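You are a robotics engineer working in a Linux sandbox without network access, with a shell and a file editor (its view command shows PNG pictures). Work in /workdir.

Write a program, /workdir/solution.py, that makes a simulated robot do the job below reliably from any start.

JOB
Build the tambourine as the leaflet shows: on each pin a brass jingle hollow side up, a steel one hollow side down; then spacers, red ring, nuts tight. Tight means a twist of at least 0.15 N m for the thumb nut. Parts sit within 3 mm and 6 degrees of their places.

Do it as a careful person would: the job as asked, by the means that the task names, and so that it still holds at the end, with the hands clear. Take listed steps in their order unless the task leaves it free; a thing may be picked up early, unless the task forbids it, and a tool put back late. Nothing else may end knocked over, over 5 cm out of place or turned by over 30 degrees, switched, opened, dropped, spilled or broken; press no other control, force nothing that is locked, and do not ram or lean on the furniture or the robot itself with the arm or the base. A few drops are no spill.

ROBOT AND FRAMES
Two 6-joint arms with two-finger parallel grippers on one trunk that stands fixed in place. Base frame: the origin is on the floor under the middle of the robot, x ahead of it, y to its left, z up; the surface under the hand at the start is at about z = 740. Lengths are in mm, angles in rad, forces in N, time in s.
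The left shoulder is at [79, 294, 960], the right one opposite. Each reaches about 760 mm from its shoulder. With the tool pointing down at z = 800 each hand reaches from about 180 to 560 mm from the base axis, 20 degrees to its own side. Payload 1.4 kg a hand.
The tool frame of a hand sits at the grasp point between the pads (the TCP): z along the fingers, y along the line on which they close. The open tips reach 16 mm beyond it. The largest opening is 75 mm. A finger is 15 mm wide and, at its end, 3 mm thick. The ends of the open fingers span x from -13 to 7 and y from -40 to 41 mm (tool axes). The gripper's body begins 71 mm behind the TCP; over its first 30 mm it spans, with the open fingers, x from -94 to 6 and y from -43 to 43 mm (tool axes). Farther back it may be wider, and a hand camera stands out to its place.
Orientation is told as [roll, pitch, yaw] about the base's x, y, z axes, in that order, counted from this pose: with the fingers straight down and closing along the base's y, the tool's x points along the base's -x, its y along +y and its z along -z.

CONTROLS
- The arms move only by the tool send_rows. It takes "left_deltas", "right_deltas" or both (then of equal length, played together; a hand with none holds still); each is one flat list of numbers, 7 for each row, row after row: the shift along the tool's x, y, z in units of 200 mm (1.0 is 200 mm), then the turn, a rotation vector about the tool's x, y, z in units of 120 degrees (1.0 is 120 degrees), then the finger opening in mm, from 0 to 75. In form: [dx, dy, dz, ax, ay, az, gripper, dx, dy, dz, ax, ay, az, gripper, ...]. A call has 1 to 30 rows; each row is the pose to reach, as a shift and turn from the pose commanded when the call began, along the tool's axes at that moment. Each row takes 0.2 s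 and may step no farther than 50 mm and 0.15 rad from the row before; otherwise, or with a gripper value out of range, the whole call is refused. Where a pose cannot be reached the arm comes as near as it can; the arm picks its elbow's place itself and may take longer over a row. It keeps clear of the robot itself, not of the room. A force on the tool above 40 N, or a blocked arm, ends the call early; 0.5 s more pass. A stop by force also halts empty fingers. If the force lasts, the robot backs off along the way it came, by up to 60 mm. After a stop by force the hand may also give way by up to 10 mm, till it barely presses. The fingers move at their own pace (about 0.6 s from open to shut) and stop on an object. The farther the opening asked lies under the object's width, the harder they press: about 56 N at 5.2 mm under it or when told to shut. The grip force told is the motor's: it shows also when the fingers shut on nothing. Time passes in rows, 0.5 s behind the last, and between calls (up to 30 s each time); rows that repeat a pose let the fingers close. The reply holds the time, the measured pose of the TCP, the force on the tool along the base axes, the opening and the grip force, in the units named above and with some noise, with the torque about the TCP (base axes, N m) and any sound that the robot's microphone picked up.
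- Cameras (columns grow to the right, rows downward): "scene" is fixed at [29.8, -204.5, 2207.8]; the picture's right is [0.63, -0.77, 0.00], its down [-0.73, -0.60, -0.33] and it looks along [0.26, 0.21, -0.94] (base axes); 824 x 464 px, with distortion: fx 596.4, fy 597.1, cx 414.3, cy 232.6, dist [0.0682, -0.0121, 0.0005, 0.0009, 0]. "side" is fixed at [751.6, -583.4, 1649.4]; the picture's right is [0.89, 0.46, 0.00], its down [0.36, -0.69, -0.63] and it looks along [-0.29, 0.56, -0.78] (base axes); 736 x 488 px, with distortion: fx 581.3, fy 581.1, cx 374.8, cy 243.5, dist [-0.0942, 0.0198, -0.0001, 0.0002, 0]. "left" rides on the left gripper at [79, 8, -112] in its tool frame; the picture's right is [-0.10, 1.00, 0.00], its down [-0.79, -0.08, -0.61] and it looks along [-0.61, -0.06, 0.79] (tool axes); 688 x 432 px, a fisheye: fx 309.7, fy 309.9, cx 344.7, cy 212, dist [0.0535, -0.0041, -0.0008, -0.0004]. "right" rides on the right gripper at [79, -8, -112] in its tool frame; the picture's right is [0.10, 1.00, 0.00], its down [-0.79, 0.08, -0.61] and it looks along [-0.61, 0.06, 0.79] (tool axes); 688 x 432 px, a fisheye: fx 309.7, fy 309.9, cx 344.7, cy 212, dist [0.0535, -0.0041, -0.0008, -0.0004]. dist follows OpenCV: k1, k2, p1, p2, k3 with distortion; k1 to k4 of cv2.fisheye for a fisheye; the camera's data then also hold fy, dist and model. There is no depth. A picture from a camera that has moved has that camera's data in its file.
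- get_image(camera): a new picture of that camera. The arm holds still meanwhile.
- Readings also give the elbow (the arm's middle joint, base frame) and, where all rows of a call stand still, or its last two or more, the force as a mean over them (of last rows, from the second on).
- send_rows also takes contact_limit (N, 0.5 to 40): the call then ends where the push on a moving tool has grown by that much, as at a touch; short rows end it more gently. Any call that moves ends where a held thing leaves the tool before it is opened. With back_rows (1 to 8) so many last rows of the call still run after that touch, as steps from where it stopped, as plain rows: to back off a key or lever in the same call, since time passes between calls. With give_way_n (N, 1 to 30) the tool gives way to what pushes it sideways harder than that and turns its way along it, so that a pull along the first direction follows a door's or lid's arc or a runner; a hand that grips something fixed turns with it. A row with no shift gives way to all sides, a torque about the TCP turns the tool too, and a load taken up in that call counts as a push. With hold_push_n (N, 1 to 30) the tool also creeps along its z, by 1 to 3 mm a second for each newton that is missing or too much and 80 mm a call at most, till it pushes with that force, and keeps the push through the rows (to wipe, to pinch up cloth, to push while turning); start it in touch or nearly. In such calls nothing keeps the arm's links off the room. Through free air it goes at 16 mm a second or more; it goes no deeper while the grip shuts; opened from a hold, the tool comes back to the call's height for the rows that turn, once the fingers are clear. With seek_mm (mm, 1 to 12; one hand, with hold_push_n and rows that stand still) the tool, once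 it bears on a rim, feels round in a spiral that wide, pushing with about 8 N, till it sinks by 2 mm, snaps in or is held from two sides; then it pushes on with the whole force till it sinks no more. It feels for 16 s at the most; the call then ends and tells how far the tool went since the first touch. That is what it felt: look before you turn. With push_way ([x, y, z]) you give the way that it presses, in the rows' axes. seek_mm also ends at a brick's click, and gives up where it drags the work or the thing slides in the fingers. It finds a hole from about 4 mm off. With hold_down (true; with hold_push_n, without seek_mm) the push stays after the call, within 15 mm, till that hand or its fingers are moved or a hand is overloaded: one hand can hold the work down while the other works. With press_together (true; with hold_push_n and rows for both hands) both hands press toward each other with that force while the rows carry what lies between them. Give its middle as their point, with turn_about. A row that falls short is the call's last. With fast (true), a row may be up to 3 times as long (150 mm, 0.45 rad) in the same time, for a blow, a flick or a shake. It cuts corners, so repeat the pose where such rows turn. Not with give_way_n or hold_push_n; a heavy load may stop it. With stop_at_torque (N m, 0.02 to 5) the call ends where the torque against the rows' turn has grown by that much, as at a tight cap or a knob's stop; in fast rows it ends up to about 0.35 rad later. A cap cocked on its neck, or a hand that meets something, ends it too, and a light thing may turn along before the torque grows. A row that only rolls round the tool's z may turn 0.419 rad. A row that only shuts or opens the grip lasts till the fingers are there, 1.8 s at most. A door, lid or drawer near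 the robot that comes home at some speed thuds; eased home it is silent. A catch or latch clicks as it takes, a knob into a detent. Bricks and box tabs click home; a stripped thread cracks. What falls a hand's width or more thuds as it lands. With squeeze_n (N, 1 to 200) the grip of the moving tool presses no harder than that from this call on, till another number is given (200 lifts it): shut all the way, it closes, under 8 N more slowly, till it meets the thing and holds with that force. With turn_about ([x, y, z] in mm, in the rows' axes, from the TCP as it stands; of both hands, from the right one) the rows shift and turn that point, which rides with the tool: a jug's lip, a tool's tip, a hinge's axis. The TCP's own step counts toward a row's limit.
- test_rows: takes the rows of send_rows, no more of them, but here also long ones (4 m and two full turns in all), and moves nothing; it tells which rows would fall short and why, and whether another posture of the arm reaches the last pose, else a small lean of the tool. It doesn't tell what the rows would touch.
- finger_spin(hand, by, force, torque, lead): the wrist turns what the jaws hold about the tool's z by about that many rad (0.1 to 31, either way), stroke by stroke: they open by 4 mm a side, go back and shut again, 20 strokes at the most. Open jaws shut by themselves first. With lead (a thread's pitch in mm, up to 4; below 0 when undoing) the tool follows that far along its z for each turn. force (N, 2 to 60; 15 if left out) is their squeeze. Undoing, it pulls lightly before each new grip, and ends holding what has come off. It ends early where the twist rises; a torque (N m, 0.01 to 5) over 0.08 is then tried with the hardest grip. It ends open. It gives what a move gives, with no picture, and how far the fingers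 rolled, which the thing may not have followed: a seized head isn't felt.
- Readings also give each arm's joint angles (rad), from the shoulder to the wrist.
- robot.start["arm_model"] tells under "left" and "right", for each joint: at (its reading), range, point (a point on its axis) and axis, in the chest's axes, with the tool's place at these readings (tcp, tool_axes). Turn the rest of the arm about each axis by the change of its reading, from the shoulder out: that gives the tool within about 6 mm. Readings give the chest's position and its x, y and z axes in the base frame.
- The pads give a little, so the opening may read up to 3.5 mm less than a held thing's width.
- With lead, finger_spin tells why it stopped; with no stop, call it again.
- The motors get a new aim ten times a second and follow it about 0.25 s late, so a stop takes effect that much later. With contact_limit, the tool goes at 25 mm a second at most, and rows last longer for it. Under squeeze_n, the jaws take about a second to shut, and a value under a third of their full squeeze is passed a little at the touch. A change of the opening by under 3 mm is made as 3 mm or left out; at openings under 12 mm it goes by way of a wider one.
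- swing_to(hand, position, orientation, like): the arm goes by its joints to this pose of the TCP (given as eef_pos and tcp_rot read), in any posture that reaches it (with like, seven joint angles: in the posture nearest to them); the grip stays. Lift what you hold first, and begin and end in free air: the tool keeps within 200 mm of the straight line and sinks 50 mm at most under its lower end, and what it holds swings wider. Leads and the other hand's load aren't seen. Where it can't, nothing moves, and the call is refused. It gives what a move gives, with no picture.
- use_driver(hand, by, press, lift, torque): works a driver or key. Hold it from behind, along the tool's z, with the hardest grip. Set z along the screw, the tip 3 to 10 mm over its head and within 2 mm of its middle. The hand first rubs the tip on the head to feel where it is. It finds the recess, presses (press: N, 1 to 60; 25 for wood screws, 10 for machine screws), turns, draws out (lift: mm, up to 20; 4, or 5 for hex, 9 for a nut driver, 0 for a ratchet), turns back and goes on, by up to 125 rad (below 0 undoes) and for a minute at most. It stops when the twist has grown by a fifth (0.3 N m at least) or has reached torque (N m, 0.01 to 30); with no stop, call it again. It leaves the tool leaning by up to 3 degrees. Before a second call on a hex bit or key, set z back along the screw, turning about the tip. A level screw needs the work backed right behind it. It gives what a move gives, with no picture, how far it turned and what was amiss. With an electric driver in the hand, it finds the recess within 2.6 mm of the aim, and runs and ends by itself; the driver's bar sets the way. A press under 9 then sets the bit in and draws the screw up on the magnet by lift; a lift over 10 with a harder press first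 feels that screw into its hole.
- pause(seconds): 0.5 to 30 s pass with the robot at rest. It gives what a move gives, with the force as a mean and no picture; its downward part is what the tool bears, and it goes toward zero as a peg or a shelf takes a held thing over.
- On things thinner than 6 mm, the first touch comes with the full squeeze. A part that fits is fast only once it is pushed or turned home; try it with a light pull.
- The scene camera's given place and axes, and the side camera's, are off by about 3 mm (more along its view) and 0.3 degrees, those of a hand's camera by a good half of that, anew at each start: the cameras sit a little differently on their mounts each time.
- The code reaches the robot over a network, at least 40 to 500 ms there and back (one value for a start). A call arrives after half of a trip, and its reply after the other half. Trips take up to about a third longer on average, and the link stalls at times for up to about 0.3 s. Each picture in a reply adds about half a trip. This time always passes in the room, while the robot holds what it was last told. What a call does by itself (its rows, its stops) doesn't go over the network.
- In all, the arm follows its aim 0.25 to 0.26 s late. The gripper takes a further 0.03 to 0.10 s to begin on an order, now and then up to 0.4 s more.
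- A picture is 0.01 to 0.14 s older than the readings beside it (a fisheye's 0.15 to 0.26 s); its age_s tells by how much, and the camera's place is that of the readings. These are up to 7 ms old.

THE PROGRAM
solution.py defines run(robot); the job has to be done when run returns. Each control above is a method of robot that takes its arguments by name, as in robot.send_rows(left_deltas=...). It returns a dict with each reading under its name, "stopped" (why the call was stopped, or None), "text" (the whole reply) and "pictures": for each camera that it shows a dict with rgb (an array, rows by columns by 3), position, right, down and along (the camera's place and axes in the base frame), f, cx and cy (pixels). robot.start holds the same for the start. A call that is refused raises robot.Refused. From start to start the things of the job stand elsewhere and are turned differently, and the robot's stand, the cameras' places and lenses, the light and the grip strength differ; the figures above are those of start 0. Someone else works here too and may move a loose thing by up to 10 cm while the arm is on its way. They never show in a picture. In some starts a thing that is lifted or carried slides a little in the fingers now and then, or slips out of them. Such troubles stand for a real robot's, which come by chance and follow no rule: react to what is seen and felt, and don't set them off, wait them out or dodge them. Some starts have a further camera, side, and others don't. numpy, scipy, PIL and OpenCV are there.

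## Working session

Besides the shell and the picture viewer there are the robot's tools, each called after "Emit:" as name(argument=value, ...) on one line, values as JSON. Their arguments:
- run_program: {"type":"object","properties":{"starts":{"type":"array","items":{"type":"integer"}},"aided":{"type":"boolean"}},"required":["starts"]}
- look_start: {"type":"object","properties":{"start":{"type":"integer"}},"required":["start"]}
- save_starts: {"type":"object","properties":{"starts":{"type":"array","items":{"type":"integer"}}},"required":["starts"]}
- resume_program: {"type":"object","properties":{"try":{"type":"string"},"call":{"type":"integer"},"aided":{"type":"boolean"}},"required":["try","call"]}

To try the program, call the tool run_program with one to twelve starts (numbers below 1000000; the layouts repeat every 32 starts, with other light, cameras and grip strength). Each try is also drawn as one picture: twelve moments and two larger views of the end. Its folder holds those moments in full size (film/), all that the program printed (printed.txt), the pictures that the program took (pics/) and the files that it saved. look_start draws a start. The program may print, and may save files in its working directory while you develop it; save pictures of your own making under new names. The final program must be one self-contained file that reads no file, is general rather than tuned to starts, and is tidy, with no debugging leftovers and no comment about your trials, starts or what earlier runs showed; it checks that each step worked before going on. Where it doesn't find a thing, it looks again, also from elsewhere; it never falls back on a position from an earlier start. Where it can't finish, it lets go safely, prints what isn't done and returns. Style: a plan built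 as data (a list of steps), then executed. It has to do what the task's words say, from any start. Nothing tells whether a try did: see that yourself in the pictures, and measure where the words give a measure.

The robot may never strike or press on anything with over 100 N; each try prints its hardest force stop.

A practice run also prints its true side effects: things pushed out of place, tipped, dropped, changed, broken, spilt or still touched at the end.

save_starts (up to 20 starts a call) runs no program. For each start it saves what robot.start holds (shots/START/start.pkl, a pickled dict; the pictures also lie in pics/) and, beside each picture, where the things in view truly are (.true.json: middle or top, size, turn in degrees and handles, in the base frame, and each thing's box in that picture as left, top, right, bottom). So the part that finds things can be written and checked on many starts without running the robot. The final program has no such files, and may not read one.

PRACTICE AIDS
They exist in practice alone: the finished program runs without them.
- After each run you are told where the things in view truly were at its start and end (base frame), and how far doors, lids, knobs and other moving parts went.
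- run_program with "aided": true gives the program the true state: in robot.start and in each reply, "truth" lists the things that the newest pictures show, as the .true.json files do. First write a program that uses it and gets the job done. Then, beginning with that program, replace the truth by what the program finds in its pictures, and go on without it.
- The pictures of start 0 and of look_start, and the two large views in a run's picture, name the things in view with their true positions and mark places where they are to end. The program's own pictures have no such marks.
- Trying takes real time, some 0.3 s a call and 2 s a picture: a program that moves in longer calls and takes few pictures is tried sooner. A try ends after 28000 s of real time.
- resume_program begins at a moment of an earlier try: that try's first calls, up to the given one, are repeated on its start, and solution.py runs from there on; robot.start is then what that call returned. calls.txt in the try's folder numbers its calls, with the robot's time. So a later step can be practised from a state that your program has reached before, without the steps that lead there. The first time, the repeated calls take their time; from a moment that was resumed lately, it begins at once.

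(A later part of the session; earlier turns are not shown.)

```bash
cd /workdir; cat src/80_nuts.py src/90_plan.py; cat src/25_spot.py
```

```text
# ----------------------------------------------------------------------------------------- the nuts

NUT_IN_HAND = np.array([0.0, 0.0, 13.0])
TIGHT = 0.33  # twist (N m) to be read at the wrist; this allows for what the joints' friction adds


def heading_of(arm):
    return bearing(-arm.pose()[1][:, 0])


def clockwise(start, end):
    """The clockwise turn from one heading to another."""
    return (start - end + 1) % (2 * np.pi) - 1


class Nutwork(Ringwork):
    """Screwing the nuts down, stroke by stroke."""

    def __init__(self, robot):
        super().__init__(robot)
        self.tight = set()

    def see_nut(self, index, height):
        """Where a picture from the left hand shows the nut on a stud, and its height; it was about this high."""
        view = self.left.look()
        ring = self.see_ring(view) or self.lose_ring()
        for start, loose in itertools.product((height, NUT.seat, NUT.seat + 3, NUT_STARTED + 3), (False, True)):
            seen = see_part(view, "nut", Pose(ring.post(index, start)), *(
                ([0.1, 0.1, 0.01, 1, 1, 2], WIDE) if loose else ([0.01, 0.01, 0.01, 0.2, 0.2, 2], (4, 3, 2, 2))))
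            say("   nut", round(seen.share, 2), seen.count, seen.t - ring.post(index, 0), within(view.tool, seen).t, ring.t, "yaw %.1f" % np.degrees(ring.yaw))  # DEV
            if seen.share > 0.6:
                return seen.t, seen.t[2] - ring.t[2]
        if not coverage(view, "dark", Pose(ring.post(index, STUD_TOP + 6)), 4, 9) > 0.6:
            self.fitted[index].remove("nut")
            self.astray["nut"] += 1
        raise Trouble(f"no nut shows on stud {index}")

    def stroke_range(self, centre):
        """The first and the last heading of the longest stroke that the left hand can make about a nut."""
        arm, runs = self.left, [[]]
        facing = bearing(centre - arm.shoulder)
        for heading in facing + np.arange(1.8, -1.81, -0.1):
            R = attitude(heading, 0)
            q = arm.at_ease(centre - R @ NUT_IN_HAND, R, 0.07, 6)
            if q is not None and arm.crowding(q, 44, []) < 3:
                runs[-1].append(heading)
            else:
                runs.append([])
        run = max(runs, key=len)
        if len(run) < 6:
            raise Trouble("a nut is out of reach")
        return run[0], run[-1]

    def grip_nut(self, index, centre, height, heading):
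        """Shut the left hand on the nut on a stud. Gives the nut's place and its height as they are seen."""
        arm, R = self.left, attitude(heading, 0)
        for slack in (1.0, 1.1, 1.2, 1.3, 1.4, 1.5):
            arm.approach(centre - R @ NUT_IN_HAND, R, drop=12, grip=44)
            centre, height = self.see_nut(index, height)
            if (np.abs(within(arm.pose(), Pose(centre)).t - NUT_IN_HAND) < slack * np.array([2.5, 3, 3.5])).all():
                arm.set_grip(0, squeeze_n=200)
                if abs(arm.opening - 2 * NUT.radius + 1) > 3:
                    break
                return centre, height
        raise Trouble(f"the fingers miss the nut on stud {index}")

    def turn_nut(self, local, last, press, drag=0.0):
        """Turn the held nut, bearing on it, till the hand has the last heading; tells if it met resistance."""
        arm = self.left
        path = arm.circle(arm.point(local), clockwise(heading_of(arm), last), drag - UP)
        arm.follow([arm.q] * 2, settle=0, press=press)
        stopped = not path or arm.follow(path, settle=0, press=press, stop_at_torque=0.14)["stopped"]
        say("   stroke", len(path), press, drag, arm.force, arm.torque * 100, bool(stopped))  # DEV
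        return stopped

    def tighten(self, local, last):
        """Turn the held nut on in small steps, pressing so that the tambourine stays; tells if it got tight."""
        arm, twists = self.left, [0.0]
        for q in arm.circle(arm.point(local), max(clockwise(heading_of(arm), last), 0), np.zeros(3), 0.1):
            arm.follow([q], settle=0, press=14)
            arm.play([arm.aim] * 3, press=14)
            twists.append(arm.torque[2])
            say("   twist %.2f %.0f" % (twists[-1], 1000 * (arm.q - q)[5]), arm.force, arm.point(local) - arm.point(local, q))  # DEV
            if np.mean(twists[-2:]) > TIGHT:
                return True
            if sum(twist > 0.2 for twist in twists) > 5:
                return np.median(twists[-4:]) > 0.8 * TIGHT
        return False

    def release_nut(self, local, heading):
        """Let go of a nut on its stud and lift the hand, turning it back to this heading."""
        arm = self.left
        arm.shift(np.zeros(6), hold=1)
        arm.set_grip(44, 3)
        if arm.adrift:
            arm.rise(24, 8)
        else:
            back = arm.circle(arm.point(local), -clockwise(heading, heading_of(arm)), 14 * UP, 0.28)
            arm.follow(back, settle=0, fast=True)

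    def start_nut(self, index):
        """Set a nut on a stud and give it its first turn."""
        arm = self.left
        if self.fell_into_place("nut", index):
            return self.note_fitted("nut", index)
        if not arm.held:
            self.take_for("nut", index)
        first, last = self.stroke_range(self.ring.post(index, NUT_STARTED))
        self.thread(arm, index)
        local, arm.held = arm.held[1].t * [1, 0, 1], None
        self.note_fitted("nut", index)
        self.turn_nut(local, last, 6)
        self.release_nut(local, first)

    def fasten(self, index):
        """Screw a nut onto a stud till it is tight. The strokes also keep the stud where the hand turns freely."""
        arm = self.left
        if "nut" not in self.fitted[index]:
            self.start_nut(index)
        self.make_room_for(arm)
        centre, heights = self.ring.post(index, NUT_STARTED), [NUT_STARTED]
        keep = centre - max(0.0, gap(centre, arm.shoulder) - 440) * ray(bearing(centre - arm.shoulder))
        while len(heights) < 11 or np.median(heights[-3:]) < np.median(heights[-10:-7]) - 1:
            first, last = self.stroke_range(centre)
            centre, height = self.grip_nut(index, centre, heights[-1], first)
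            heights.append(height)
            local = within(arm.pose(), Pose(centre)).t * [1, 0, 1]
            if height < NUT.seat + 2.5:
                tight = (index in self.tight or self.turn_nut(local, last, 10)) and self.tighten(local, last)
                if tight:
                    self.tight.add(index)
                    return self.release_nut(local, heading_of(arm))
            elif height < NUT_STARTED - 1.5 and gap(keep, centre) > 10:
                self.turn_nut(local, last, 1.5, at_height(keep - centre, 0) * min(0.7, 8 / gap(keep, centre)))
            else:
                self.turn_nut(local, last, 6)
            self.release_nut(local, first)
        raise Trouble(f"the nut on stud {index} does not get tight")


# ----------------------------------------------------------------------------------------- the plan

class Job(Nutwork):
    """All the steps of the job, and the way back to a known state after one has gone wrong."""

    @property
    def mishaps(self):
        """What ends an attempt at a step: a failed check, a refused call, or a picture that nothing fits."""
        return Trouble, self.robot.Refused, ValueError, IndexError, cv2.error

    def stand_back(self):
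        """Free the hands from what they do not carry, and lift them."""
        for arm in self.arms:
            if arm.held and arm.opening < 4:
                arm.held = None
            if arm.pose()[0][2] < CROSSING - 25:
                if not arm.held and arm.grip < 1:
                    self.let_go(arm, 20)
                else:
                    arm.rise(30, 8)

    def empty_hands(self):
        """Put what the hands hold back on the mat."""
        for arm in self.arms:
            if arm.held and arm.held[0] in PARTS:
                self.put_down(arm, [self.ring.t])
            elif arm.held:
                self.lay_ring(self.lifted_from)

    def recover(self):
        """Take stock after a step has gone wrong. A hand that still holds its part first tries again with it."""
        for arm in self.arms:
            if arm.goal and gap(arm.goal[0], arm.pose()[0]) < 40 and arm.goal[0][2] < CROSSING:
                arm.shunned.append(arm.goal)
        self.lost_at = min((arm.pose()[0] for arm in self.arms), key=lambda place: place[2])
        self.stand_back()
        go_on, self.second_try = self.second_try and not self.ring_lost, False
        if go_on and any(arm.held for arm in self.arms):
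            return
        self.empty_hands()
        self.overview()
        if self.ring and self.ring_lost:
            seen = self.loose["red ring" if self.capped else "pin ring"]
            place = min(seen, key=lambda place: gap(place, self.ring.t), default=self.ring.t)
            self.ring, self.ring_lost = self.locate(self.left, "pin ring", place), False

    def release_all(self):
        """Lower what a hand still holds till something bears it, and let it go."""
        for arm in self.arms:
            if arm.held:
                with contextlib.suppress(Trouble):
                    arm.dip(PAD, TABLE + 25, step=3)
                self.let_go(arm, 20)

    def give_up(self):
        """Leave things safe: nothing held, and the hands out of the way."""
        for action in (self.stand_back, self.empty_hands, self.release_all, self.stand_back, self.finish):
            with contextlib.suppress(*self.mishaps):
                action()

    def finish(self):
        for arm in self.arms:
            self.park(arm)


Step = namedtuple("Step", "what action arguments")
ATTEMPTS = 8
PLAN = [
    Step("find the pin ring", Job.learn_ring, ()),
    Step("move the pin ring within reach of both hands", Job.bring_ring_home, ()),
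    *(Step(f"calibrate the {side} arm on the pin ring", Job.learn_arm, (side,)) for side in ("left", "right")),
    *(Step(f"put a {kind} on pin {index}", Job.slip_on, (kind, index))
      for kind in ("brass jingle", "steel jingle") for index in PINS),
    *(Step(f"put a spacer on stud {index}", Job.slip_on, ("spacer", index)) for index in STUDS),
    Step("put the red ring on", Job.cap, ()),
    Step("seat the red ring on the spacers", Job.seat_cap, ()),
    *(Step(f"screw a nut tight on stud {index}", Job.fasten, (index,)) for index in STUDS),
    *(Step(f"try the nut on stud {index} again", Job.fasten, (index,)) for index in STUDS),
    Step("draw the hands back", Job.finish, ()),
]


def perform(job, step):
    """Carry out a step, taking stock and trying again where it goes wrong; tells whether it worked."""
    for attempt in range(ATTEMPTS):
        say("STEP", step.what, attempt, "call", CALLS[0])  # DEV
        try:
            if attempt:
                job.recover()
            step.action(job, *step.arguments)
            return True
        except job.mishaps as trouble:
            print(f"{step.what}: {trouble}")
            say("TROUBLE", trouble, "" if isinstance(trouble, Trouble) else traceback.format_exc())  # DEV
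    return False


def run(robot):
    job = Job(robot)
    for number, step in enumerate(PLAN):
        if not perform(job, step):
            job.give_up()
            print("not done:", "; ".join(step.what for step in PLAN[number:]))
            return
    print("the tambourine is built")


# ------------------------------------------------------------------------- spotting things roughly

def ramp(value, none, full):
    return np.clip((value - none) / (full - none), 0, 1).astype(np.float32)


def colours(view):
    """How much each pixel looks like each material, from 0 to 1."""
    smooth = np.log(cv2.GaussianBlur(view.image, (0, 0), 0.6) + 6)
    yellow, level, matness = smooth[..., 1] - smooth[..., 2], smooth[..., 1], view.matness
    mat = ramp(matness, 0.4, 0.7) * ramp(matness, 2.2, 1.6)
    wide = max(view.image.shape) / 30
    level = level - cv2.GaussianBlur(level * mat + 1e-3 * np.median(level), (0, 0), wide) / cv2.GaussianBlur(
        mat + 1e-3, (0, 0), wide)
    plain = ramp(matness, 0.75, 0.45) * ramp(matness, -0.7, -0.35) * ramp(yellow, 0.45, 0.3)
    red = ramp(matness, -1.0, -2.0) * ramp(yellow, 1.0, 0.7)
    brass = ramp(yellow, 0.65, 0.95) * ramp(matness, 0.3, 0)
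    wood = ramp(matness, 0.1, -0.25) * ramp(yellow, 0.25, 0.38) * (1 - brass) * (1 - red)
    return {"mat": mat, "red": red, "brass": brass, "ground": np.maximum(mat, wood),
            "dark": ramp(level, -0.5, -0.85) * (1 - red) * (1 - brass), "pale": plain * ramp(level, -0.75, -0.45),
            "dull": np.maximum(plain * ramp(level, 0.1, -0.3), ramp(level, -0.7, -1.0) * (1 - red) * (1 - brass))}


# kind: height seen, its colour and radii, the colour and radii of its surroundings
LOOKS = {
    "pin ring": (8, "dull", (79, 95), "mat", (50, 70)),
    "red ring": (8, "red", (79, 95), "mat", (50, 70)),
    "brass jingle": (21, "brass", (5, 19), "ground", (29, 39)),
    "steel jingle": (21, "pale", (5, 19), "ground", (29, 39)),
    "spacer": (9, "pale", (0, 7), "mat", (17, 25)),
    "nut": (11, "dark", (0, 9), "mat", (20, 28)),
}


def on_worktop(points):
    return (points[..., 0] > WORKTOP[0]) & (points[..., 0] < WORKTOP[1]) & (np.abs(points[..., 1]) < WORKTOP[2])


def spot(view, kind, centre, reach, least=0.4):
    """Places within reach of the centre where the picture shows such a thing, the likeliest first."""
    height, colour, core, ground, around = LOOKS[kind]
    step = 4.0 if "ring" in kind else 2.0
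    size = np.ceil(max(core[1], around[1]) / step) * step
    layers = np.dstack([view.colours[colour], view.colours[ground]])
    layers, free, points = plan_view(view, layers, centre, TABLE + height, reach + size, step)
    score, r = 1.0, radii(size, step)
    for index, (inner, outer) in enumerate((core, around)):
        kernel = (r >= inner) & (r <= outer)
        kernel = (kernel / kernel.sum()).astype(np.float32)
        seen = cv2.filter2D(free, -1, kernel, borderType=cv2.BORDER_CONSTANT)
        share = cv2.filter2D(layers[..., index] * free, -1, kernel, borderType=cv2.BORDER_CONSTANT) / np.maximum(
            seen, 0.25 if "ring" in kind else 0.6)
        score = score * (share if index == 0 else np.clip(share, 0, 1) ** (4 if ground == "mat" else 2))
    score = cv2.GaussianBlur(score * (norm(points[..., :2] - centre[:2], axis=2) < reach), (0, 0), 1)
    score *= on_worktop(points)
    places = []
    while score.max() > least:
        best = points[np.unravel_index(score.argmax(), score.shape)]
        near = norm(points - best, axis=2)
        weights = np.clip(score - 0.7 * score.max(), 0, None) * (near < 10)
        places.append((at_height((points * weights[..., None]).sum((0, 1)) / weights.sum(), TABLE), score.max()))
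        score[near < 1.2 * core[1] + 10] = 0
    return places


def spot_fallen(views, kind, known):
    """Places where the pictures show a patch of such a part's colour outside the known discs (place, radius)."""
    height, colour, (_, radius) = LOOKS[kind][:3]
    r, total, weight = radii(radius + 20, 2.0), 0, 1e-3
    kernels = [(mask / mask.sum()).astype(np.float32) for mask in (r <= radius, np.abs(r - radius - 14) <= 5)]
    for view in views:
        layer, free, points = plan_view(view, view.colours[colour], MIDDLE, TABLE + 0.7 * height, 680, 2.0)
        for place, size in known:
            free[norm(points[..., :2] - place[:2], axis=2) < size] = 0
        seen = [cv2.filter2D(free, -1, kernel) for kernel in kernels]
        core, around = (cv2.filter2D(layer * free, -1, kernel) / np.maximum(share, 0.6)
                        for kernel, share in zip(kernels, seen))
        total, weight = total + (core - 1.5 * around) * seen[0], weight + seen[0]
    score, places = total / weight * on_worktop(points), []
    while score.max() > 0.2 and len(places) < 12:
        places.append((at_height(points[np.unravel_index(score.argmax(), score.shape)], TABLE), score.max()))
        score[norm(points[..., :2] - places[-1][0][:2], axis=2) < 40] = 0
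    return places
```

```bash
cd /workdir; cat src/40_arm.py
```

```text
# -------------------------------------------------------------------------------------------- arms

SHOULDER, WRIST, FINE = np.array([0, 1, 0, 0, 0, 0]), np.array([0, 0, 0, 0, 1, 1]), [1, 4, 5]
TRUNK = np.array([142, 426, 860])  # the corner of the beam that carries the shoulders
# A landmark's name, the joints' readings, the camera's place and axes as they were reckoned, and the pose seen.
Sighting = namedtuple("Sighting", "name q p R pose")


class Arm:
    """One arm. Poses are true ones: the joints' readings are put right by what the camera has shown."""

    FRICTION = np.array([0.009, 0.022, 0.013, 0.012, 0.013, 0.011])
    FLEX = np.array([0, 0.9, 1.8, 10.5, 8, 0]) / 1000
    ZERO_SPREAD = np.array([0.008, 0.008, 0.008, 0.07, 0.07, 0.07])
    RUN_UP = np.array([0.020, 0.050, 0.040, 0.040, 0.030, 0.030])
    STIFFNESS = np.array([80, 80, 80, 10, 10, 10]) * 1000.0  # N mm for each radian short of the aim

    def __init__(self, robot, side):
        start = robot.start
        self.robot, self.side = robot, side
        self.chain = Chain(start["arm_model"][side], np.array(start["chest position"]))
        self.shoulder = self.chain.points[0]
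        self.zero, self.flex, self.offset = -self.FLEX * self.chain.load(self.chain.rest), self.FLEX, np.zeros(3)
        self.take(start)
        self.aim, self.grip, self.adrift = self.q.copy(), 75.0, True
        view, (p, R) = View(start["pictures"][side]), self.chain.pose(self.q)
        self.told_mount = self.mount = R.T @ (view.p - p), R.T @ view.R
        self.lags, self.sightings, self.wall = [], [], NEAREST_WALL
        self.held, self.midlines = None, []  # what the hand holds, and how far aside its camera has shown such parts
        self.rises = []  # how much higher its camera has shown parts than the fingertips' touch suggested
        self.goal, self.shunned = None, []  # the last pose that it went for, and those at which it had no luck
        self.lens = view
        view.p, view.R = self.mount
        for body in gripper_bodies(45):
            view.cover(view.free, body, 5)

    def take(self, reply):
        """Note a reply's readings. The tool's place is read more finely than the joints, and refines them."""
        q = np.array(reply[self.side + "_joint angles"])[Chain.USED]
        p, _, rates = self.chain.jacobian(q)
        rates = rates[:3]
        self.q = q + rates.T @ np.linalg.solve(rates @ rates.T + 1e3 * np.eye(3), reply[self.side + "_eef_pos"] - p)
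        self.opening, self.torque = reply[self.side + "_opening"], np.array(reply[self.side + "_torque"])
        self.force = np.array(reply[self.side + "_force"])  # DEV
        CLOCK[0] = reply["clock"]  # DEV
        return reply

    def true(self, q):
        """The joints' true angles at these readings: their zeros are off, and they bend under the arm's weight."""
        return q + self.zero + self.flex * self.chain.load(q)

    def pose(self, q=None):
        p, R = self.chain.pose(self.true(self.q if q is None else q))
        return p + self.offset, R

    def skeleton(self, q):
        """The tool's true position and axes, and the joints' true places."""
        p, R, joints, _ = self.chain.frames(self.true(q))
        return p + self.offset, R, joints + self.offset

    def rates(self, q, local=np.zeros(3)):
        """How far a point of the tool moves for each radian of each joint."""
        return self.chain.jacobian(self.true(q), local)[2][:3]

    def point(self, local, q=None):
        p, R = self.pose(q)
        return p + local @ R.T

    def arc(self, q, by, local=np.zeros(3)):
        """Joint angles at which the shoulder alone has raised a point of the tool by so much."""
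        return q + SHOULDER * by / self.rates(q, local)[2, 1]

    def facing(self, heading):
        """An easy posture with the arm pointing this way and the fingers down."""
        more = wrap(heading - bearing(self.chain.points[3] - self.shoulder)) * self.chain.axes[0, 2]
        return np.array([self.chain.rest[0] + more, 0.4, 1.65, 1.09, np.pi / 2, 0])

    def joints_for(self, p, R, near=None, margin=0.03):
        """Readings at which the tool truly has this pose, or None if it is out of reach."""
        near = self.facing(bearing(p - self.shoulder)) if near is None else near
        true, miss = self.chain.solve(p - self.offset, R, self.true(near), -0.2)
        q = 2 * true - self.true(true)
        q += true - self.true(q)
        inside = (q > self.chain.range[:, 0] + margin).all() and (q < self.chain.range[:, 1] - margin).all()
        return q if miss < 0.5 and inside else None

    def at_ease(self, p, R, margin, outward=22.0):
        """Readings for a pose from which the hand can also go straight up and a little outward, or None."""
        q = self.joints_for(p, R, margin=margin)
        beyond = p + 25 * UP + outward * ray(bearing(p - self.shoulder))
        return q if q is not None and self.joints_for(beyond, R, q) is not None else None

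    def within_reach(self, p, R):
        """This place of the tool, drawn in a little if the arm cannot stretch so far."""
        outward = ray(bearing(p - self.shoulder))
        short = next((short for short in range(16) if self.joints_for(p + (3 - short) * outward, R) is not None), 0)
        return p - short * outward

    def lag(self, q, way):
        """How far each joint stays behind its aim after turning this way; with no way, its sag."""
        sides = []
        for sign in (1, -1):
            total, weight = 0.03 * sign * self.FRICTION, np.full(6, 0.03)
            for age, (where, ways, lag) in enumerate(self.lags[::-1]):
                share = (ways == sign) * 0.95 ** age * (np.exp(-norm(where[1:5] - q[1:5]) / 0.12) + 0.02)
                total, weight = total + share * lag, weight + share
            sides.append(total / weight)
        return np.where(way > 0, sides[0], np.where(way < 0, sides[1], (sides[0] + sides[1]) / 2))

    def pressing(self, q, force):
        """The aim at which the hand, held up at these angles, presses down with this force."""
        return q - force * self.rates(q)[2] / self.STIFFNESS

    def play(self, aims, grip=None, press=0.0, **options):
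        """Send joint aims as rows, split where the steps are too long. press: the force that they allow for."""
        self.grip = self.grip if grip is None else float(np.clip(grip, 0, 75))
        low, high = self.chain.range.T
        rows, last = [], self.aim
        for aim in np.clip(aims, low + 0.003, high - 0.003):
            (p0, R0), (p1, R1) = self.chain.pose(last), self.chain.pose(aim)
            length = max(norm(p1 - p0) / 46, norm(turn_of(R0.T @ R1)) / 0.143)
            parts = int(length / (2.8 if "fast" in options else 1)) + 1
            rows += [last + (aim - last) * k / parts for k in range(1, parts + 1)]
            last = aim
        while rows:
            count = len(rows) if len(rows) <= 30 else min(30, len(rows) - 16)
            (p0, R0), deltas = self.chain.pose(self.aim), []
            for aim in rows[:count]:
                p, R = self.chain.pose(aim)
                deltas += [*(R0.T @ (p - p0) / 200), *(turn_of(R0.T @ R) / np.radians(120)), self.grip]
            reply = self.take(self.robot.send_rows(**{self.side + "_deltas": [float(d) for d in deltas]}, **options))
            self.aim, rows = aim, rows[count:]
            if reply["stopped"] or "out of reach" in reply["text"]:
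                self.aim, self.adrift = self.pressing(self.q, 0 if reply["stopped"] else press), True
                say("ADRIFT", self.side, reply["stopped"], repr(reply["text"][-300:]))  # DEV
                if "left the tool" in (reply["stopped"] or ""):
                    self.held = None
                if reply["stopped"] and "torque grew" not in reply["stopped"]:
                    raise Trouble(f"the {self.side} hand stopped: {reply['stopped']}")
                break
        return reply

    def anchor(self):
        """In free air, make the commanded pose known again after a call that left it unknown."""
        if self.adrift:
            self.aim = self.q.copy()
            p, R = self.chain.pose(self.aim)
            with contextlib.suppress(self.robot.Refused):
                self.take(self.robot.swing_to(
                    hand=self.side, position=p.tolist(), like=np.insert(self.aim, 2, 0).tolist(),
                    orientation=Rotation.from_matrix(R @ FINGERS_DOWN).as_euler("xyz").tolist()))
                self.adrift = False

    def follow(self, path, grip=None, settle=4, press=0.0, **options):
        """Run along joint waypoints, leading each joint by its friction and by what it takes to press down (N).

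        After `settle` more rows the leads are eased off.
        """
        path = np.array([self.q, *path])
        steps, goal = np.diff(path, axis=0), path[-1]
        forth, back, sag = (self.lag(goal, np.full(6, way)) for way in (1, -1, 0))
        way, aims = np.zeros(6), []
        for index, step in enumerate(steps):
            ahead = path[min(index + 3, len(steps))] - path[index]
            way = np.where((np.abs(ahead) > 0.002) & (ahead * step > 0), np.sign(step), way)
            aims.append(self.pressing(path[index + 1], press) + np.where(way > 0, forth, np.where(way < 0, back, sag)))
        self.way, self.lead = way, aims[-1]
        return self.play(aims + ([aims[-1]] * settle + [goal + sag] if settle else []), grip, press, **options)

    def line(self, p, R, step, start=None):
        """Joint waypoints along the straight line to a pose."""
        q = self.q if start is None else start
        p0, R0 = self.pose(q)
        swing = turn_of(R0.T @ R)
        count = int(max(norm(p - p0) / step, norm(swing) / 0.12)) + 1
        path = []
        for k in range(1, count + 1):
            q = self.joints_for(p0 + (p - p0) * k / count, R0 @ turn(swing * k / count), q, 0)
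            if q is None:
                raise Trouble(f"the {self.side} hand cannot reach {np.round(p)}")
            path.append(q)
        return path

    def upward(self, q, by, step=35.0):
        """Joint waypoints straight up; where the arm is at its stretch, the shoulder alone lifts the hand."""
        count, path = int(by / step) + 1, []
        for _ in range(count):
            p, R = self.pose(q)
            straight = self.joints_for(p + by / count * UP, R, q)
            if straight is None or norm(straight - q) > 0.4:
                straight = self.arc(q, by / count)
            q = straight
            path.append(q)
        return path

    def move(self, p, R, step=35.0, **options):
        """Go straight to a pose."""
        return self.follow(self.line(p, R, step), **options)

    def rise(self, by, step=35.0, **options):
        return self.follow(self.upward(self.q, by, step), **{"settle": 0, **options})

    def circle(self, centre, by, shift, step=0.13):
        """Joint waypoints that turn the hand clockwise about an upright axis while that shifts, as far as they can."""
        (p, R), count, path = self.pose(), int(abs(by) / step) + 1, [self.q]
        for k in range(1, count + 1):
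            swing = turn(-by * k / count * UP)
            q = self.joints_for(centre + swing @ (p - centre) + shift * k / count, swing @ R, path[-1], 0.05)
            if q is None:
                break
            path.append(q)
        return path[1:]

    def route(self, goal):
        """Joint waypoints that rise clear of the parts, cross over and come down on the goal."""
        if self.adrift:
            if self.pose()[0][2] < CROSSING - 30:
                self.rise(CROSSING - 20 - self.pose()[0][2])
            self.anchor()
        (p0, R0), (p1, R1) = self.pose(), self.pose(goal)
        if gap(p0, p1) < 30 and norm(turn_of(R0.T @ R1)) < 0.3 and p0[2] > p1[2] - 10:
            return [self.q + (goal - self.q) * k / 2 for k in (1, 2)]
        up = self.upward(self.q, CROSSING - p0[2], 40) if p0[2] < CROSSING - 10 else [self.q]
        down = self.upward(goal, CROSSING - p1[2], 30)[::-1] if p1[2] < CROSSING - 10 else []
        start, end = up[-1], (down + [goal])[0]
        count = int(max(norm(p1 - p0) / 40, np.abs(end - start).max() / 0.125)) + 1
        across = [start + (end - start) * k / count for k in range(1, count)]
        heights = np.linspace(self.pose(start)[0][2], self.pose(end)[0][2], count + 1)[1:]
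        across = [self.arc(q, z - self.pose(q)[0][2]) for q, z in zip(across, heights)]
        return up + across + down + [goal]

    def reach(self, p, R):
        self.goal, goal = (p, R), self.joints_for(p, R)
        if goal is None:
            raise Trouble(f"the {self.side} hand cannot reach {np.round(p)}")
        return goal

    def travel(self, p, R, **options):
        """Go to a pose over the top of everything."""
        return self.follow(self.route(self.reach(p, R)), **options)

    def approach(self, p, R, drop=25.0, learn=True, **options):
        """Come down on a pose slowly, every joint after a run-up of its own, so that its lag is known."""
        goal = self.reach(p, R)
        rates = self.rates(goal)
        back = self.upward(goal, drop)[-1] - goal
        signs = np.where(np.abs(back) > self.RUN_UP / 2, np.sign(back), 0)
        ways = [np.where(signs, signs, way) for way in itertools.product((1, -1), repeat=6)]
        back = min((way * np.clip(np.abs(back), self.RUN_UP, 1.5 * self.RUN_UP) for way in ways),
                   key=lambda back: norm(rates @ back - drop * UP))
        reply = self.follow(self.route(goal + back) + [goal + back * k / 7 for k in range(7, -1, -1)], **options)
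        say("  approach", self.side, (self.q - goal) * 1000, self.pose()[0] - p)  # DEV
        miss, practised = self.pose()[0] - p, len(self.lags) > 3
        if practised and not self.adrift and p[2] < CROSSING - 20 and (miss[2] > 9 or norm(miss[:2]) > 14):
            raise Trouble(f"the {self.side} hand is held up on its way to {np.round(p)}")
        if learn and not self.adrift and (not practised or (miss[2] < 6 and np.abs(self.q - goal).max() < 0.06)):
            self.lags = self.lags[-40:] + [(goal, self.way, self.lead - self.q)]
        return reply

    def swing_onto(self, local, target, joints=FINE):
        """Joint angles that bring points of the tool nearest to their targets by these joints alone."""
        q, points = self.q.copy(), np.atleast_2d(local)
        weight = np.tile([1, 1, 0.3], len(points))
        for _ in range(4):
            rates = np.vstack([self.rates(q, point)[:, joints] for point in points])
            q[joints] += np.linalg.lstsq(rates * weight[:, None], (target - self.point(local, q)).ravel() * weight,
                                         rcond=None)[0]
        return q

    def shift(self, change, rows=1, hold=4, relax=True):
        """Turn some joints by so much and leave the others at rest in the middle of their friction."""
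        rest = self.q + self.lag(self.q, 0 * change)
        rest = np.clip(self.aim, rest - 0.4 * self.FRICTION, rest + 0.4 * self.FRICTION)
        led = np.where(change, self.q + self.lag(self.q, np.sign(change)), rest)
        aims = [led + change * k / rows for k in range(1, rows + 1)] + [led + change] * hold
        return self.play(aims + [np.where(change, self.q + change + self.lag(self.q, 0 * change), rest)] * relax)

    def line_up(self, local, target):
        """Turn the wrist till the shoulder's arc leads points of the tool through their targets."""
        for slack in (0.3, 0.45, 0.6, 0.8):
            change = (self.swing_onto(local, target) - self.q) * WRIST
            rates = np.array([self.rates(self.q, point) for point in np.atleast_2d(local)])
            misses = rates @ change
            if norm(misses - rates[..., 1] * misses[:, 2].mean() / rates[:, 2, 1].mean(), axis=1).max() < slack:
                break
            change *= np.abs(change) * norm(rates, axis=1).max(0) > 0.2
            before = self.q  # DEV
            self.shift(change)
            say("      nudge", change[4:] * 1000, (self.q - before) * 1000)  # DEV

    def dip(self, local, height, relax=False, step=6.0):
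        """Bring a point of the tool to this height by the shoulder alone; what stops it is pressed lightly."""
        by = height - self.point(local)[2]
        return self.shift(self.arc(self.q, by, local) - self.q, int(abs(by) / step) + 1, 2, relax)

    def set_grip(self, opening, rows=5, **options):
        return self.play([self.aim] * rows, opening, **options)

    def look(self):
        """A picture from the hand, with the camera's true place and the gripper blanked out."""
        reply = self.robot.get_image(camera=self.side)
        view = View(reply["pictures"][self.side])
        view.truth, view.told = reply.get("truth"), (view.p, view.R)  # DEV
        view.q = self.q
        view.tool = p, R = self.pose()
        view.p, view.R = p + R @ self.mount[0], R @ self.mount[1]
        for body in gripper_bodies(self.opening):
            view.cover(view.free, body @ R.T + p, 5)
        return view

    def would_see(self, points, p, R):
        """Which of the points the camera shows past the gripper with the tool at this pose."""
        return sample(self.lens.free, self.lens.pixels((points - p) @ R)[None])[0] > 0.5

    def crowding(self, q, opening, obstacles):
        """How deep (mm) the hand would come into the room's bounds or into upright cylinders (x, y, radius, top)."""
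        p, R, joints = self.skeleton(q)
        half, wide = opening / 2, max(opening / 2 + 25, 45)
        side = [(7, half, 17), (-5, half + 3, 17), (7, half + 7, 0), (-20, half + 7, 0), (7, half + 14, -25),
                (-41, half + 14, -25), (8, wide, -63), (-94, wide, -63), (93, 22, -103)]
        body = np.vstack([side, np.multiply(side, [1, -1, 1])]) @ R.T + p
        points = np.vstack([body, joints[5], p + R @ self.mount[0], joints[3] + [45, 45, 0], joints[4] + [35, 35, 0]])
        x, y, z = points.T
        from_trunk = norm(np.clip(np.abs(points[:20]) - TRUNK, 0, None), axis=1)
        depth = [TABLE + 5 - z[[8, 17]], TABLE - 2 - z, 2 * (np.r_[([30] * 8 + [18]) * 2, 88, 56] - from_trunk),
                 2 * (y - self.wall + 18), 0.2 * (x - 725 - 0.5 * (z - TABLE))]
        for ox, oy, radius, top in obstacles:
            depth.append(np.minimum(radius + 7 - np.hypot(x - ox, y - oy), top + 5 - z))
        return sum(max(0.0, part.max()) for part in depth)

    def shuns(self, p, R):
        """A cost for poses like those at which the hand has had no luck."""
        return sum(15 * max(0.0, 1 - norm(turn_of(R.T @ axes)) / 0.7)
                   for place, axes in self.shunned if gap(p, place) < 50)

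    def calibrate(self, landmarks):
        """Fit the arm's zeros, bending and place and the camera's mount to the sightings of flat-lying rings.

        landmarks maps a name to (Pose, spread of its place in mm). However far the wrist's zeros are off, the
        fingertips are read about right in an easy posture. Gives the refined poses and each sighting's misfit.
        """
        names = [name for name in landmarks if any(name == sighting.name for sighting in self.sightings)]
        slack = np.diag([0.0015, 0.0015, 0.004, 0.8, 0.8, 0.4]) ** 2
        whiten = [np.linalg.cholesky(np.linalg.inv(np.linalg.inv(pose.weight + 1e-4 * np.eye(6)) + slack)).T
                  for *_, pose in self.sightings]
        easy = self.facing(-0.2 * np.sign(self.shoulder[1]))
        easy_load, *loads = (self.chain.load(q) for q in [easy] + [sighting.q for sighting in self.sightings])
        spread = np.r_[self.ZERO_SPREAD, 0.35 * self.FLEX, [1.6] * 3, [0.003] * 3, 5, 5, 4,
                       np.ravel([[landmarks[name][1]] * 2 + [0.1] for name in names])]

        def unpack(x):
            v = x * spread
            flex = self.FLEX + v[6:12]
            zero = v[:6] - 0.5 * flex * easy_load
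            offset = v[18:21] + self.chain.pose(easy)[0] - self.chain.pose(easy + zero + flex * easy_load)[0]
            mount = self.told_mount[0] + v[12:15], turn(v[15:18]) @ self.told_mount[1]
            places = {n: Pose(landmarks[n][0].t + [*m[:2], 0], turn(m[2] * UP) @ landmarks[n][0].R)
                      for n, m in zip(names, v[21:].reshape(-1, 3))}
            return zero, flex, offset, mount, places

        def misses(x):
            zero, flex, offset, mount, places = unpack(x)
            out = []
            for (name, q, eye, axes, pose), white, load in zip(self.sightings, whiten, loads):
                p, R = self.chain.pose(q + zero + flex * load)
                into = axes @ (R @ mount[1]).T
                t = eye + into @ (places[name].t - p - offset - R @ mount[0])
                out.append(white @ np.r_[turn_of(into @ places[name].R @ pose.R.T), t - pose.t])
            return np.reshape(out, (-1, 6))

        x, weights = np.zeros(len(spread)), 1.0
        for _ in range(2):
            x = least_squares(lambda x: np.r_[x, (weights * misses(x)).ravel()], x, max_nfev=6).x
            weights = (1 + (misses(x) / 2.5) ** 2) ** -0.5
        self.zero, self.flex, self.offset, self.mount, places = unpack(x)
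        return places, norm(misses(x), axis=1)
```

```bash
cd /workdir; cat src/50_bench.py
```

```text
# ------------------------------------------------------------------ knowing where everything lies

SURE = {"pin ring": 0.45, "red ring": 0.4, "brass jingle": 0.4, "steel jingle": 0.55, "spacer": 0.55, "nut": 0.62}
ROUGH = [0.06, 0.06, 0.06, 20, 20, 20]
BENT_ELBOW = 0.75  # with the elbow straighter than this, the arm does not come to rest where it is sent


def level(pose):
    """The pose of a ring laid flat on the table."""
    return Pose(at_height(pose.t, TABLE), turn(pose.yaw * UP))


def turned_like(pose, yaw, period):
    """The pose turned about its axis by whole periods to come nearest to this yaw."""
    pose.R = pose.R @ turn((yaw + wrap(pose.yaw - yaw, period) - pose.yaw) * UP)
    return pose


def support(pose, votes):
    """The weight of the votes (yaw, weight) that have a ring's studs or wide holes where this pose has them."""
    return sum(weight for yaw, weight in votes if abs(wrap(yaw - pose.yaw, 3 * POST_STEP)) < POST_STEP / 2)


def voted(pose, votes):
    return max((Pose(pose.t, pose.R @ turn(k * POST_STEP * UP)) for k in (0, 1, -1)),
               key=lambda trial: support(trial, votes))


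def bare_mat(view):
    """Where on a grid over the top the picture shows bare mat from well above, and the grid's points."""
    mat, free, points = plan_view(view, view.colours["mat"], np.array([400, 200]), TABLE + 2, 680, 4.0)
    return (mat * free > 0.4) & (norm(points - view.p, axis=2) < 1.8 * (view.p[2] - TABLE)), points


class Bench:
    """The two arms and what their cameras and the fixed ones know of the work top."""

    def __init__(self, robot):
        self.robot = robot
        self.left, self.right = self.arms = Arm(robot, "left"), Arm(robot, "right")
        self.cameras = [name for name in ("scene", "side") if name in robot.start["pictures"]]
        self.loose = {kind: [] for kind in LOOKS}
        self.mirages = {kind: [] for kind in LOOKS}  # where a thing seemed to lie, but a closer look found none
        self.astray = Counter()  # parts that have been taken from where they were kept, and are not placed yet
        self.lost_at = MIDDLE  # where the hand was when a part last went astray
        self.bosses = []  # those on the board from which the jingle has been taken
        self.views, self.landmarks = [], {}
        self.ring, self.ring_lost, self.capped = None, False, False
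        self.fitted = [[] for _ in range(9)]

    def park(self, arm):
        side = np.sign(arm.shoulder[1])
        place = np.array([210, 420 * side, 960])
        if norm(arm.pose()[0] - place) > 40:
            arm.travel(place, attitude(0.5 * side, 0), settle=0)

    def make_room_for(self, arm):
        self.park(self.left if arm is self.right else self.right)

    def note(self, view, centre=MIDDLE, reach=750.0, kinds=LOOKS):
        """Add the loose things that a picture shows to those known, but for kinds of which one may have fallen."""
        for kind in (kind for kind in kinds if not self.astray[kind]):
            for place, _ in spot(view, kind, centre, reach, SURE[kind]):
                built_in = self.ring and "ring" not in kind and abs(gap(place, self.ring.t) - BOLT_CIRCLE) < 18
                if not built_in:
                    self.forget(kind, place)
                    self.loose[kind].append(place)
        self.views = self.views[-5:] + [view]
        mat, points = bare_mat(view)
        self.left.wall = points[0, mat.sum(0) > 25, 1].max(initial=self.left.wall)

    def forget(self, kind, place):
        apart = 150 if "ring" in kind else 30
        self.loose[kind] = [known for known in self.loose[kind] if gap(known, place) > apart]

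    def overview(self):
        """Look over the whole top with the fixed cameras, the arms out of their way."""
        for arm in self.arms:
            self.park(arm)
        self.loose, self.views = {kind: self.loose[kind] if self.astray[kind] else [] for kind in LOOKS}, []
        for camera in self.cameras[::-1]:
            reply = self.robot.get_image(camera=camera)
            view = View(reply["pictures"][camera])
            for arm in self.arms:
                p, R, joints = arm.skeleton(arm.q)
                hand = p - 90 * R[:, 2]
                for a, b, size in ((*joints[1:3], 45), (*joints[2:4], 45), (joints[3], hand, 70),
                                   (hand, p, 55), (hand, hand - 70 * R[:, 0], 70), (hand, p + R @ arm.mount[0], 35)):
                    corners = size * np.array(list(itertools.product((1, -1), repeat=3)))
                    view.cover(view.free, np.vstack([a + corners, b + corners]), 1)
            self.note(view)
        say("overview", {k: np.round(v)[:, :2].tolist() for k, v in self.loose.items() if v})  # DEV

    def look_down(self, arm, place, height=930.0):
        """A picture of a place from high up, from as near as the hand can come."""
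        way = place - arm.shoulder
        self.make_room_for(arm)
        for radius in np.arange(min(norm(way[:2]) + 10, 560), 150, -30):
            for lean in (0, 0.2, 0.4):
                p, R = at_height(arm.shoulder + radius * ray(bearing(way)), height), attitude(bearing(way), lean)
                q = arm.joints_for(p, R, margin=0.08)
                if q is not None and arm.crowding(q, 75, []) < 3:
                    arm.travel(p, R)
                    return arm.look()
        raise Trouble(f"the {arm.side} hand cannot look at {np.round(place)}")

    def sweep(self, arm, enough):
        """Search the arm's side of the top with its own camera till enough is found."""
        side = np.sign(arm.shoulder[1])
        for x, y in ((300, 300), (330, 80), (310, 520), (520, 450), (560, 250), (500, 50)):
            if enough():
                return
            place = np.array([x, y * side, TABLE])
            self.note(self.look_down(arm, place), place, 260.0)

    def doubts(self, kind, place):
        """How often a closer look has found no such thing at a place."""
        return sum(gap(place, mirage) < 25 for mirage in self.mirages[kind])

    def find(self, arm, kind):
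        """The nearest loose thing of a kind; if none is known it is looked for."""
        def likely():
            return any(not self.doubts(kind, place) for place in self.loose[kind])

        if not likely():
            self.overview()
            self.sweep(arm, likely)
        if not self.loose[kind]:
            raise Trouble(f"no loose {kind} is to be seen")
        return min(self.loose[kind], key=lambda place: (self.doubts(kind, place), gap(place, arm.shoulder)))

    def obstacles(self, around, skip=None, floor=TABLE):
        """Upright cylinders (x, y, radius, top) for what rises above the floor near a place, but not at `skip`."""
        def other(place, apart):
            return skip is None or gap(place, skip) > apart

        def wall(centre, top):
            return [(point, 12, top) for point in centre + BOLT_CIRCLE * ray(np.arange(28) * np.pi / 14)]

        found = [(place, radius, top) for place in self.bosses + self.loose["brass jingle"] + self.loose["steel jingle"]
                 for radius, top in ((38, BOARD), (18, BOSS), (2, PEG))]
        for kind, part in PARTS.items():
            found += [(place, part.radius, BOARD * ("jingle" in kind) + part.stored + part.half)
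                      for place in self.loose[kind]]
        for place in self.loose["red ring"]:
            found += wall(place, RED_HEIGHT) if other(place, 30) else []
        if self.ring and other(self.ring.t, 5):
            found += wall(self.ring.t, RED_SEAT + RED_HEIGHT if self.capped else BLACK_HEIGHT)
            for index, kinds in enumerate(self.fitted):
                post = self.ring.post(index, 0)
                found.append((post, 5, STUD_TOP if index in STUDS else PIN_TOP))
                found += [(post, PARTS[kind].radius, PARTS[kind].seat + PARTS[kind].half) for kind in kinds]
        return [(*place[:2], radius, TABLE + top) for place, radius, top in found
                if gap(place, around) < 200 and TABLE + top > floor + 1 and other(place, 12)]

    def room(self, ignore=()):
        """Grid points of the top and the width of bare mat round each; the discs in `ignore` count as bare."""
        bare = 0
        for view in self.views:
            mat, points = bare_mat(view)
            bare = bare | mat
        bare = cv2.medianBlur(bare.astype(np.uint8), 3)
        for x, y, radius, _ in self.obstacles(np.array([350, 150])) + self.obstacles(np.array([350, 400])):
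            bare[np.hypot(points[..., 0] - x, points[..., 1] - y) < radius] = 0
        for place, radius in ignore:
            bare[norm(points[..., :2] - place[:2], axis=2) < radius] = 1
        return points, 4 * cv2.distanceTransform(bare, cv2.DIST_L2, 5)

    def ring_model(self):
        """Outline, colour test and marks by which the tambourine shows at this stage."""
        bare = 23.0 if any(self.fitted[index] for index in PINS) else 14.0
        posts = [index for index in (STUDS if self.capped else range(9)) if "nut" not in self.fitted[index]]
        hidden = [(BOLT_CIRCLE * ray(index * POST_STEP) + (PARTS[kind].seat + PARTS[kind].half) * UP,
                   PARTS[kind].radius + 3) for index in range(9) for kind in self.fitted[index]]
        if self.capped:
            top = RED_SEAT + RED_HEIGHT
            return (ring_outline(RED_SEAT, top, RED_BEVEL, [disc for disc in hidden if disc[0][2] > top]), red_edge,
                    lambda view, pose: post_marks(view, pose, posts) + hole_marks(view, pose, PINS, top))
        return ring_outline(hidden=hidden), black_edge, lambda view, pose: post_marks(view, pose, posts, bare)

    def seated_marks(self, view, weight):
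        """The middles of the topmost parts on the posts, as marks for the fit."""
        marks = []
        for index, kinds in enumerate(self.fitted):
            for kind in kinds[-1:]:
                seat = BOLT_CIRCLE * ray(index * POST_STEP) + PARTS[kind].seat * UP
                seen = see_part(view, kind, Pose(self.ring.place(seat)), [0.01, 0.01, 0.01, 3, 3, 0.5], (6, 4, 3, 2))
                if seen.share > 0.6 and seen.count > 20:
                    marks.append(([seat] * 2, [view.pixels(seen.t)] * 2, np.eye(2), [weight] * 2))
        return marks

    @staticmethod
    def turn_to_pins(view, pose):
        return turn_to_holes(view, pose, RED_SEAT + RED_HEIGHT, PINS)

    def see_ring(self, view, covered=False):
        """The tambourine's pose in a hand's picture, or None unless it shows about where it was."""
        outline, test, marks = self.ring_model()
        fixed = [] if self.capped else self.seated_marks(view, 2.0 if covered else 1.2)
        spread = np.array([0.003, 0.003, 0.03, 5, 5, 3.5 if covered or self.capped else 2.2])
        start = adjust(view, *join(*fixed), self.ring, self.ring, spread, 1.5)[0] if len(fixed) > 1 else None
        if self.capped:
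            start = self.turn_to_pins(view, fit(view, outline, test, self.ring, spread, (20, 12, 6, 3)))
        pose = fit(view, outline, test, start if self.capped else self.ring, spread,
                   (6 if start else 9, 5, 3, 2, 2), start, marks, fixed)
        found = len(marks(view, pose)) + len(fixed)
        say("    ring", round(pose.share, 2), pose.count, found, pose.t - self.ring.t, turn_of(pose.R @ self.ring.R.T) * 57.3)  # DEV
        if pose.share + 0.03 * found < 0.58 or pose.count + 5 * len(fixed) < (20 if found else 45):
            return None
        self.ring = level(pose)
        return pose

    def lose_ring(self):
        self.ring_lost = True
        raise Trouble("the tambourine is not where it was")

    def sight(self, view, kind, near, spread):
        """A ring's pose in a hand's picture, wherever it lies near a place, and how sure its turn is."""
        built, nuts = kind == "pin ring", [index for index in STUDS if "nut" in self.fitted[index]]
        outline, test, marks = self.ring_model() if built else (RED_OUTLINE, red_edge, hole_marks)
        for place, _ in spot(view, "red ring" if built and self.capped else kind, near, 140.0, 0.12)[:2]:
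            pose = fit(view, ring_outline() if built and not self.capped else outline, test, Pose(place), spread,
                       (22, 14, 8, 4, 3))
            if built and nuts:
                pose, sure = turn_to_nuts(view, pose, nuts, self.ring.yaw)
                pose = self.turn_to_pins(view, pose)
            elif built:
                pose, sure = turn_to_posts(view, pose, STUDS if self.capped else range(9),
                                           23.0 if any(self.fitted) else 14.0)
                pose, sure = turned_like(pose, self.ring.yaw if self.ring else 0, 3 * POST_STEP), sure / 14
            else:
                pose, sure = turn_to_wide_holes(view, pose)
            pose = fit(view, outline, test, pose, spread, (3, 2, 2), extra=marks)
            say("  sight", kind, round(pose.share, 2), pose.count, round(sure, 1), pose.t, turn_of(pose.R)[:2] * 57.3, round(np.degrees(pose.yaw), 1))  # DEV
            if pose.share > 0.55 and pose.count > 45:
                return pose, sure
        return None, 0.0

    def viewpoints(self, arm, centre):
        """Varied poses from which the hand's camera sees much of a ring."""
        rim = centre + BOLT_CIRCLE * ray(np.arange(18) * np.pi / 9)
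        facing, poses = bearing(centre - arm.shoulder), []
        for turned, lean, height in ((0, 0, 880), (1.1, 0, 825), (-1.1, 0, 825), (0, 0.55, 830), (0.6, 0.3, 860),
                                     (-0.6, 0.3, 860), (0, 0, 820)):
            options = []
            for back, more in itertools.product(range(-60, 300, 30), (0, 0.2, 0.4)):
                R = attitude(facing + turned, lean + more)
                p = at_height(centre - back * ray(facing) + 30 * ray(facing + turned), height)
                q = arm.joints_for(p, R, margin=0.12)
                if q is not None and q[2] > BENT_ELBOW and arm.crowding(q, 75, []) < 3:
                    options.append((arm.would_see(rim, p, R).sum() - gap(p, centre) / 40 - 5 * more, back, more, p, R))
            if options and max(options)[0] > 4:
                poses.append(max(options)[3:])
        return poses

    def sightings(self, arm, kind, place):
        """Look at a ring from one side after another; gives each picture, the pose in it, and how sure its turn is."""
        self.make_room_for(arm)
        for p, R in self.viewpoints(arm, place):
            if arm.joints_for(p, R) is not None:
                arm.approach(p, R, grip=75)
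                view = arm.look()
                seen, sure = self.sight(view, kind, place, ROUGH)
                if sure > 0.6:
                    yield view, seen, sure

    def study(self, arm, count, spread):
        """Look at the pin ring from several sides, which gives both its pose and the arm's true geometry."""
        place = self.ring.t if self.ring else self.find(arm, "pin ring")
        name, pose, votes = len(self.landmarks), None, []
        for view, seen, sure in self.sightings(arm, "pin ring", place):
            self.landmarks.setdefault(name, (Pose(place, level(seen).R), spread))
            votes.append((seen.yaw, sure))
            seen = turned_like(seen, self.landmarks[name][0].yaw, POST_STEP)
            arm.sightings.append(Sighting(name, view.q, view.p, view.R, seen))
            places, misfits = arm.calibrate(self.landmarks)
            pose = places[name]
            say("   misfits", misfits, pose.t - place)  # DEV
            if misfits.max() > 16 or gap(pose.t, place) > 10 + 3 * spread:
                del arm.sightings[-len(votes):]
                arm.calibrate(self.landmarks)
                votes = []
                break
            if len(votes) == count:
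                break
        if len(votes) < 2:
            self.loose["pin ring"] = []
            raise Trouble("the pin ring is not where it was seen")
        say("studied", arm.side, pose.t, np.degrees(pose.yaw), arm.zero * 1000, arm.offset)  # DEV
        return voted(pose, votes)

    def locate(self, arm, kind, place):
        """A ring's pose from the hand's pictures, as many as it takes to be sure of its turn."""
        votes = []
        for _, seen, sure in self.sightings(arm, kind, place):
            votes.append((seen.yaw, sure))
            pose = voted(level(seen), votes)
            if support(pose, votes) > 1.2 + 0.5 * sum(sure for _, sure in votes):
                break
        if not votes:
            self.loose[kind] = []
            raise Trouble(f"the {kind} is not where it was seen")
        return pose
```

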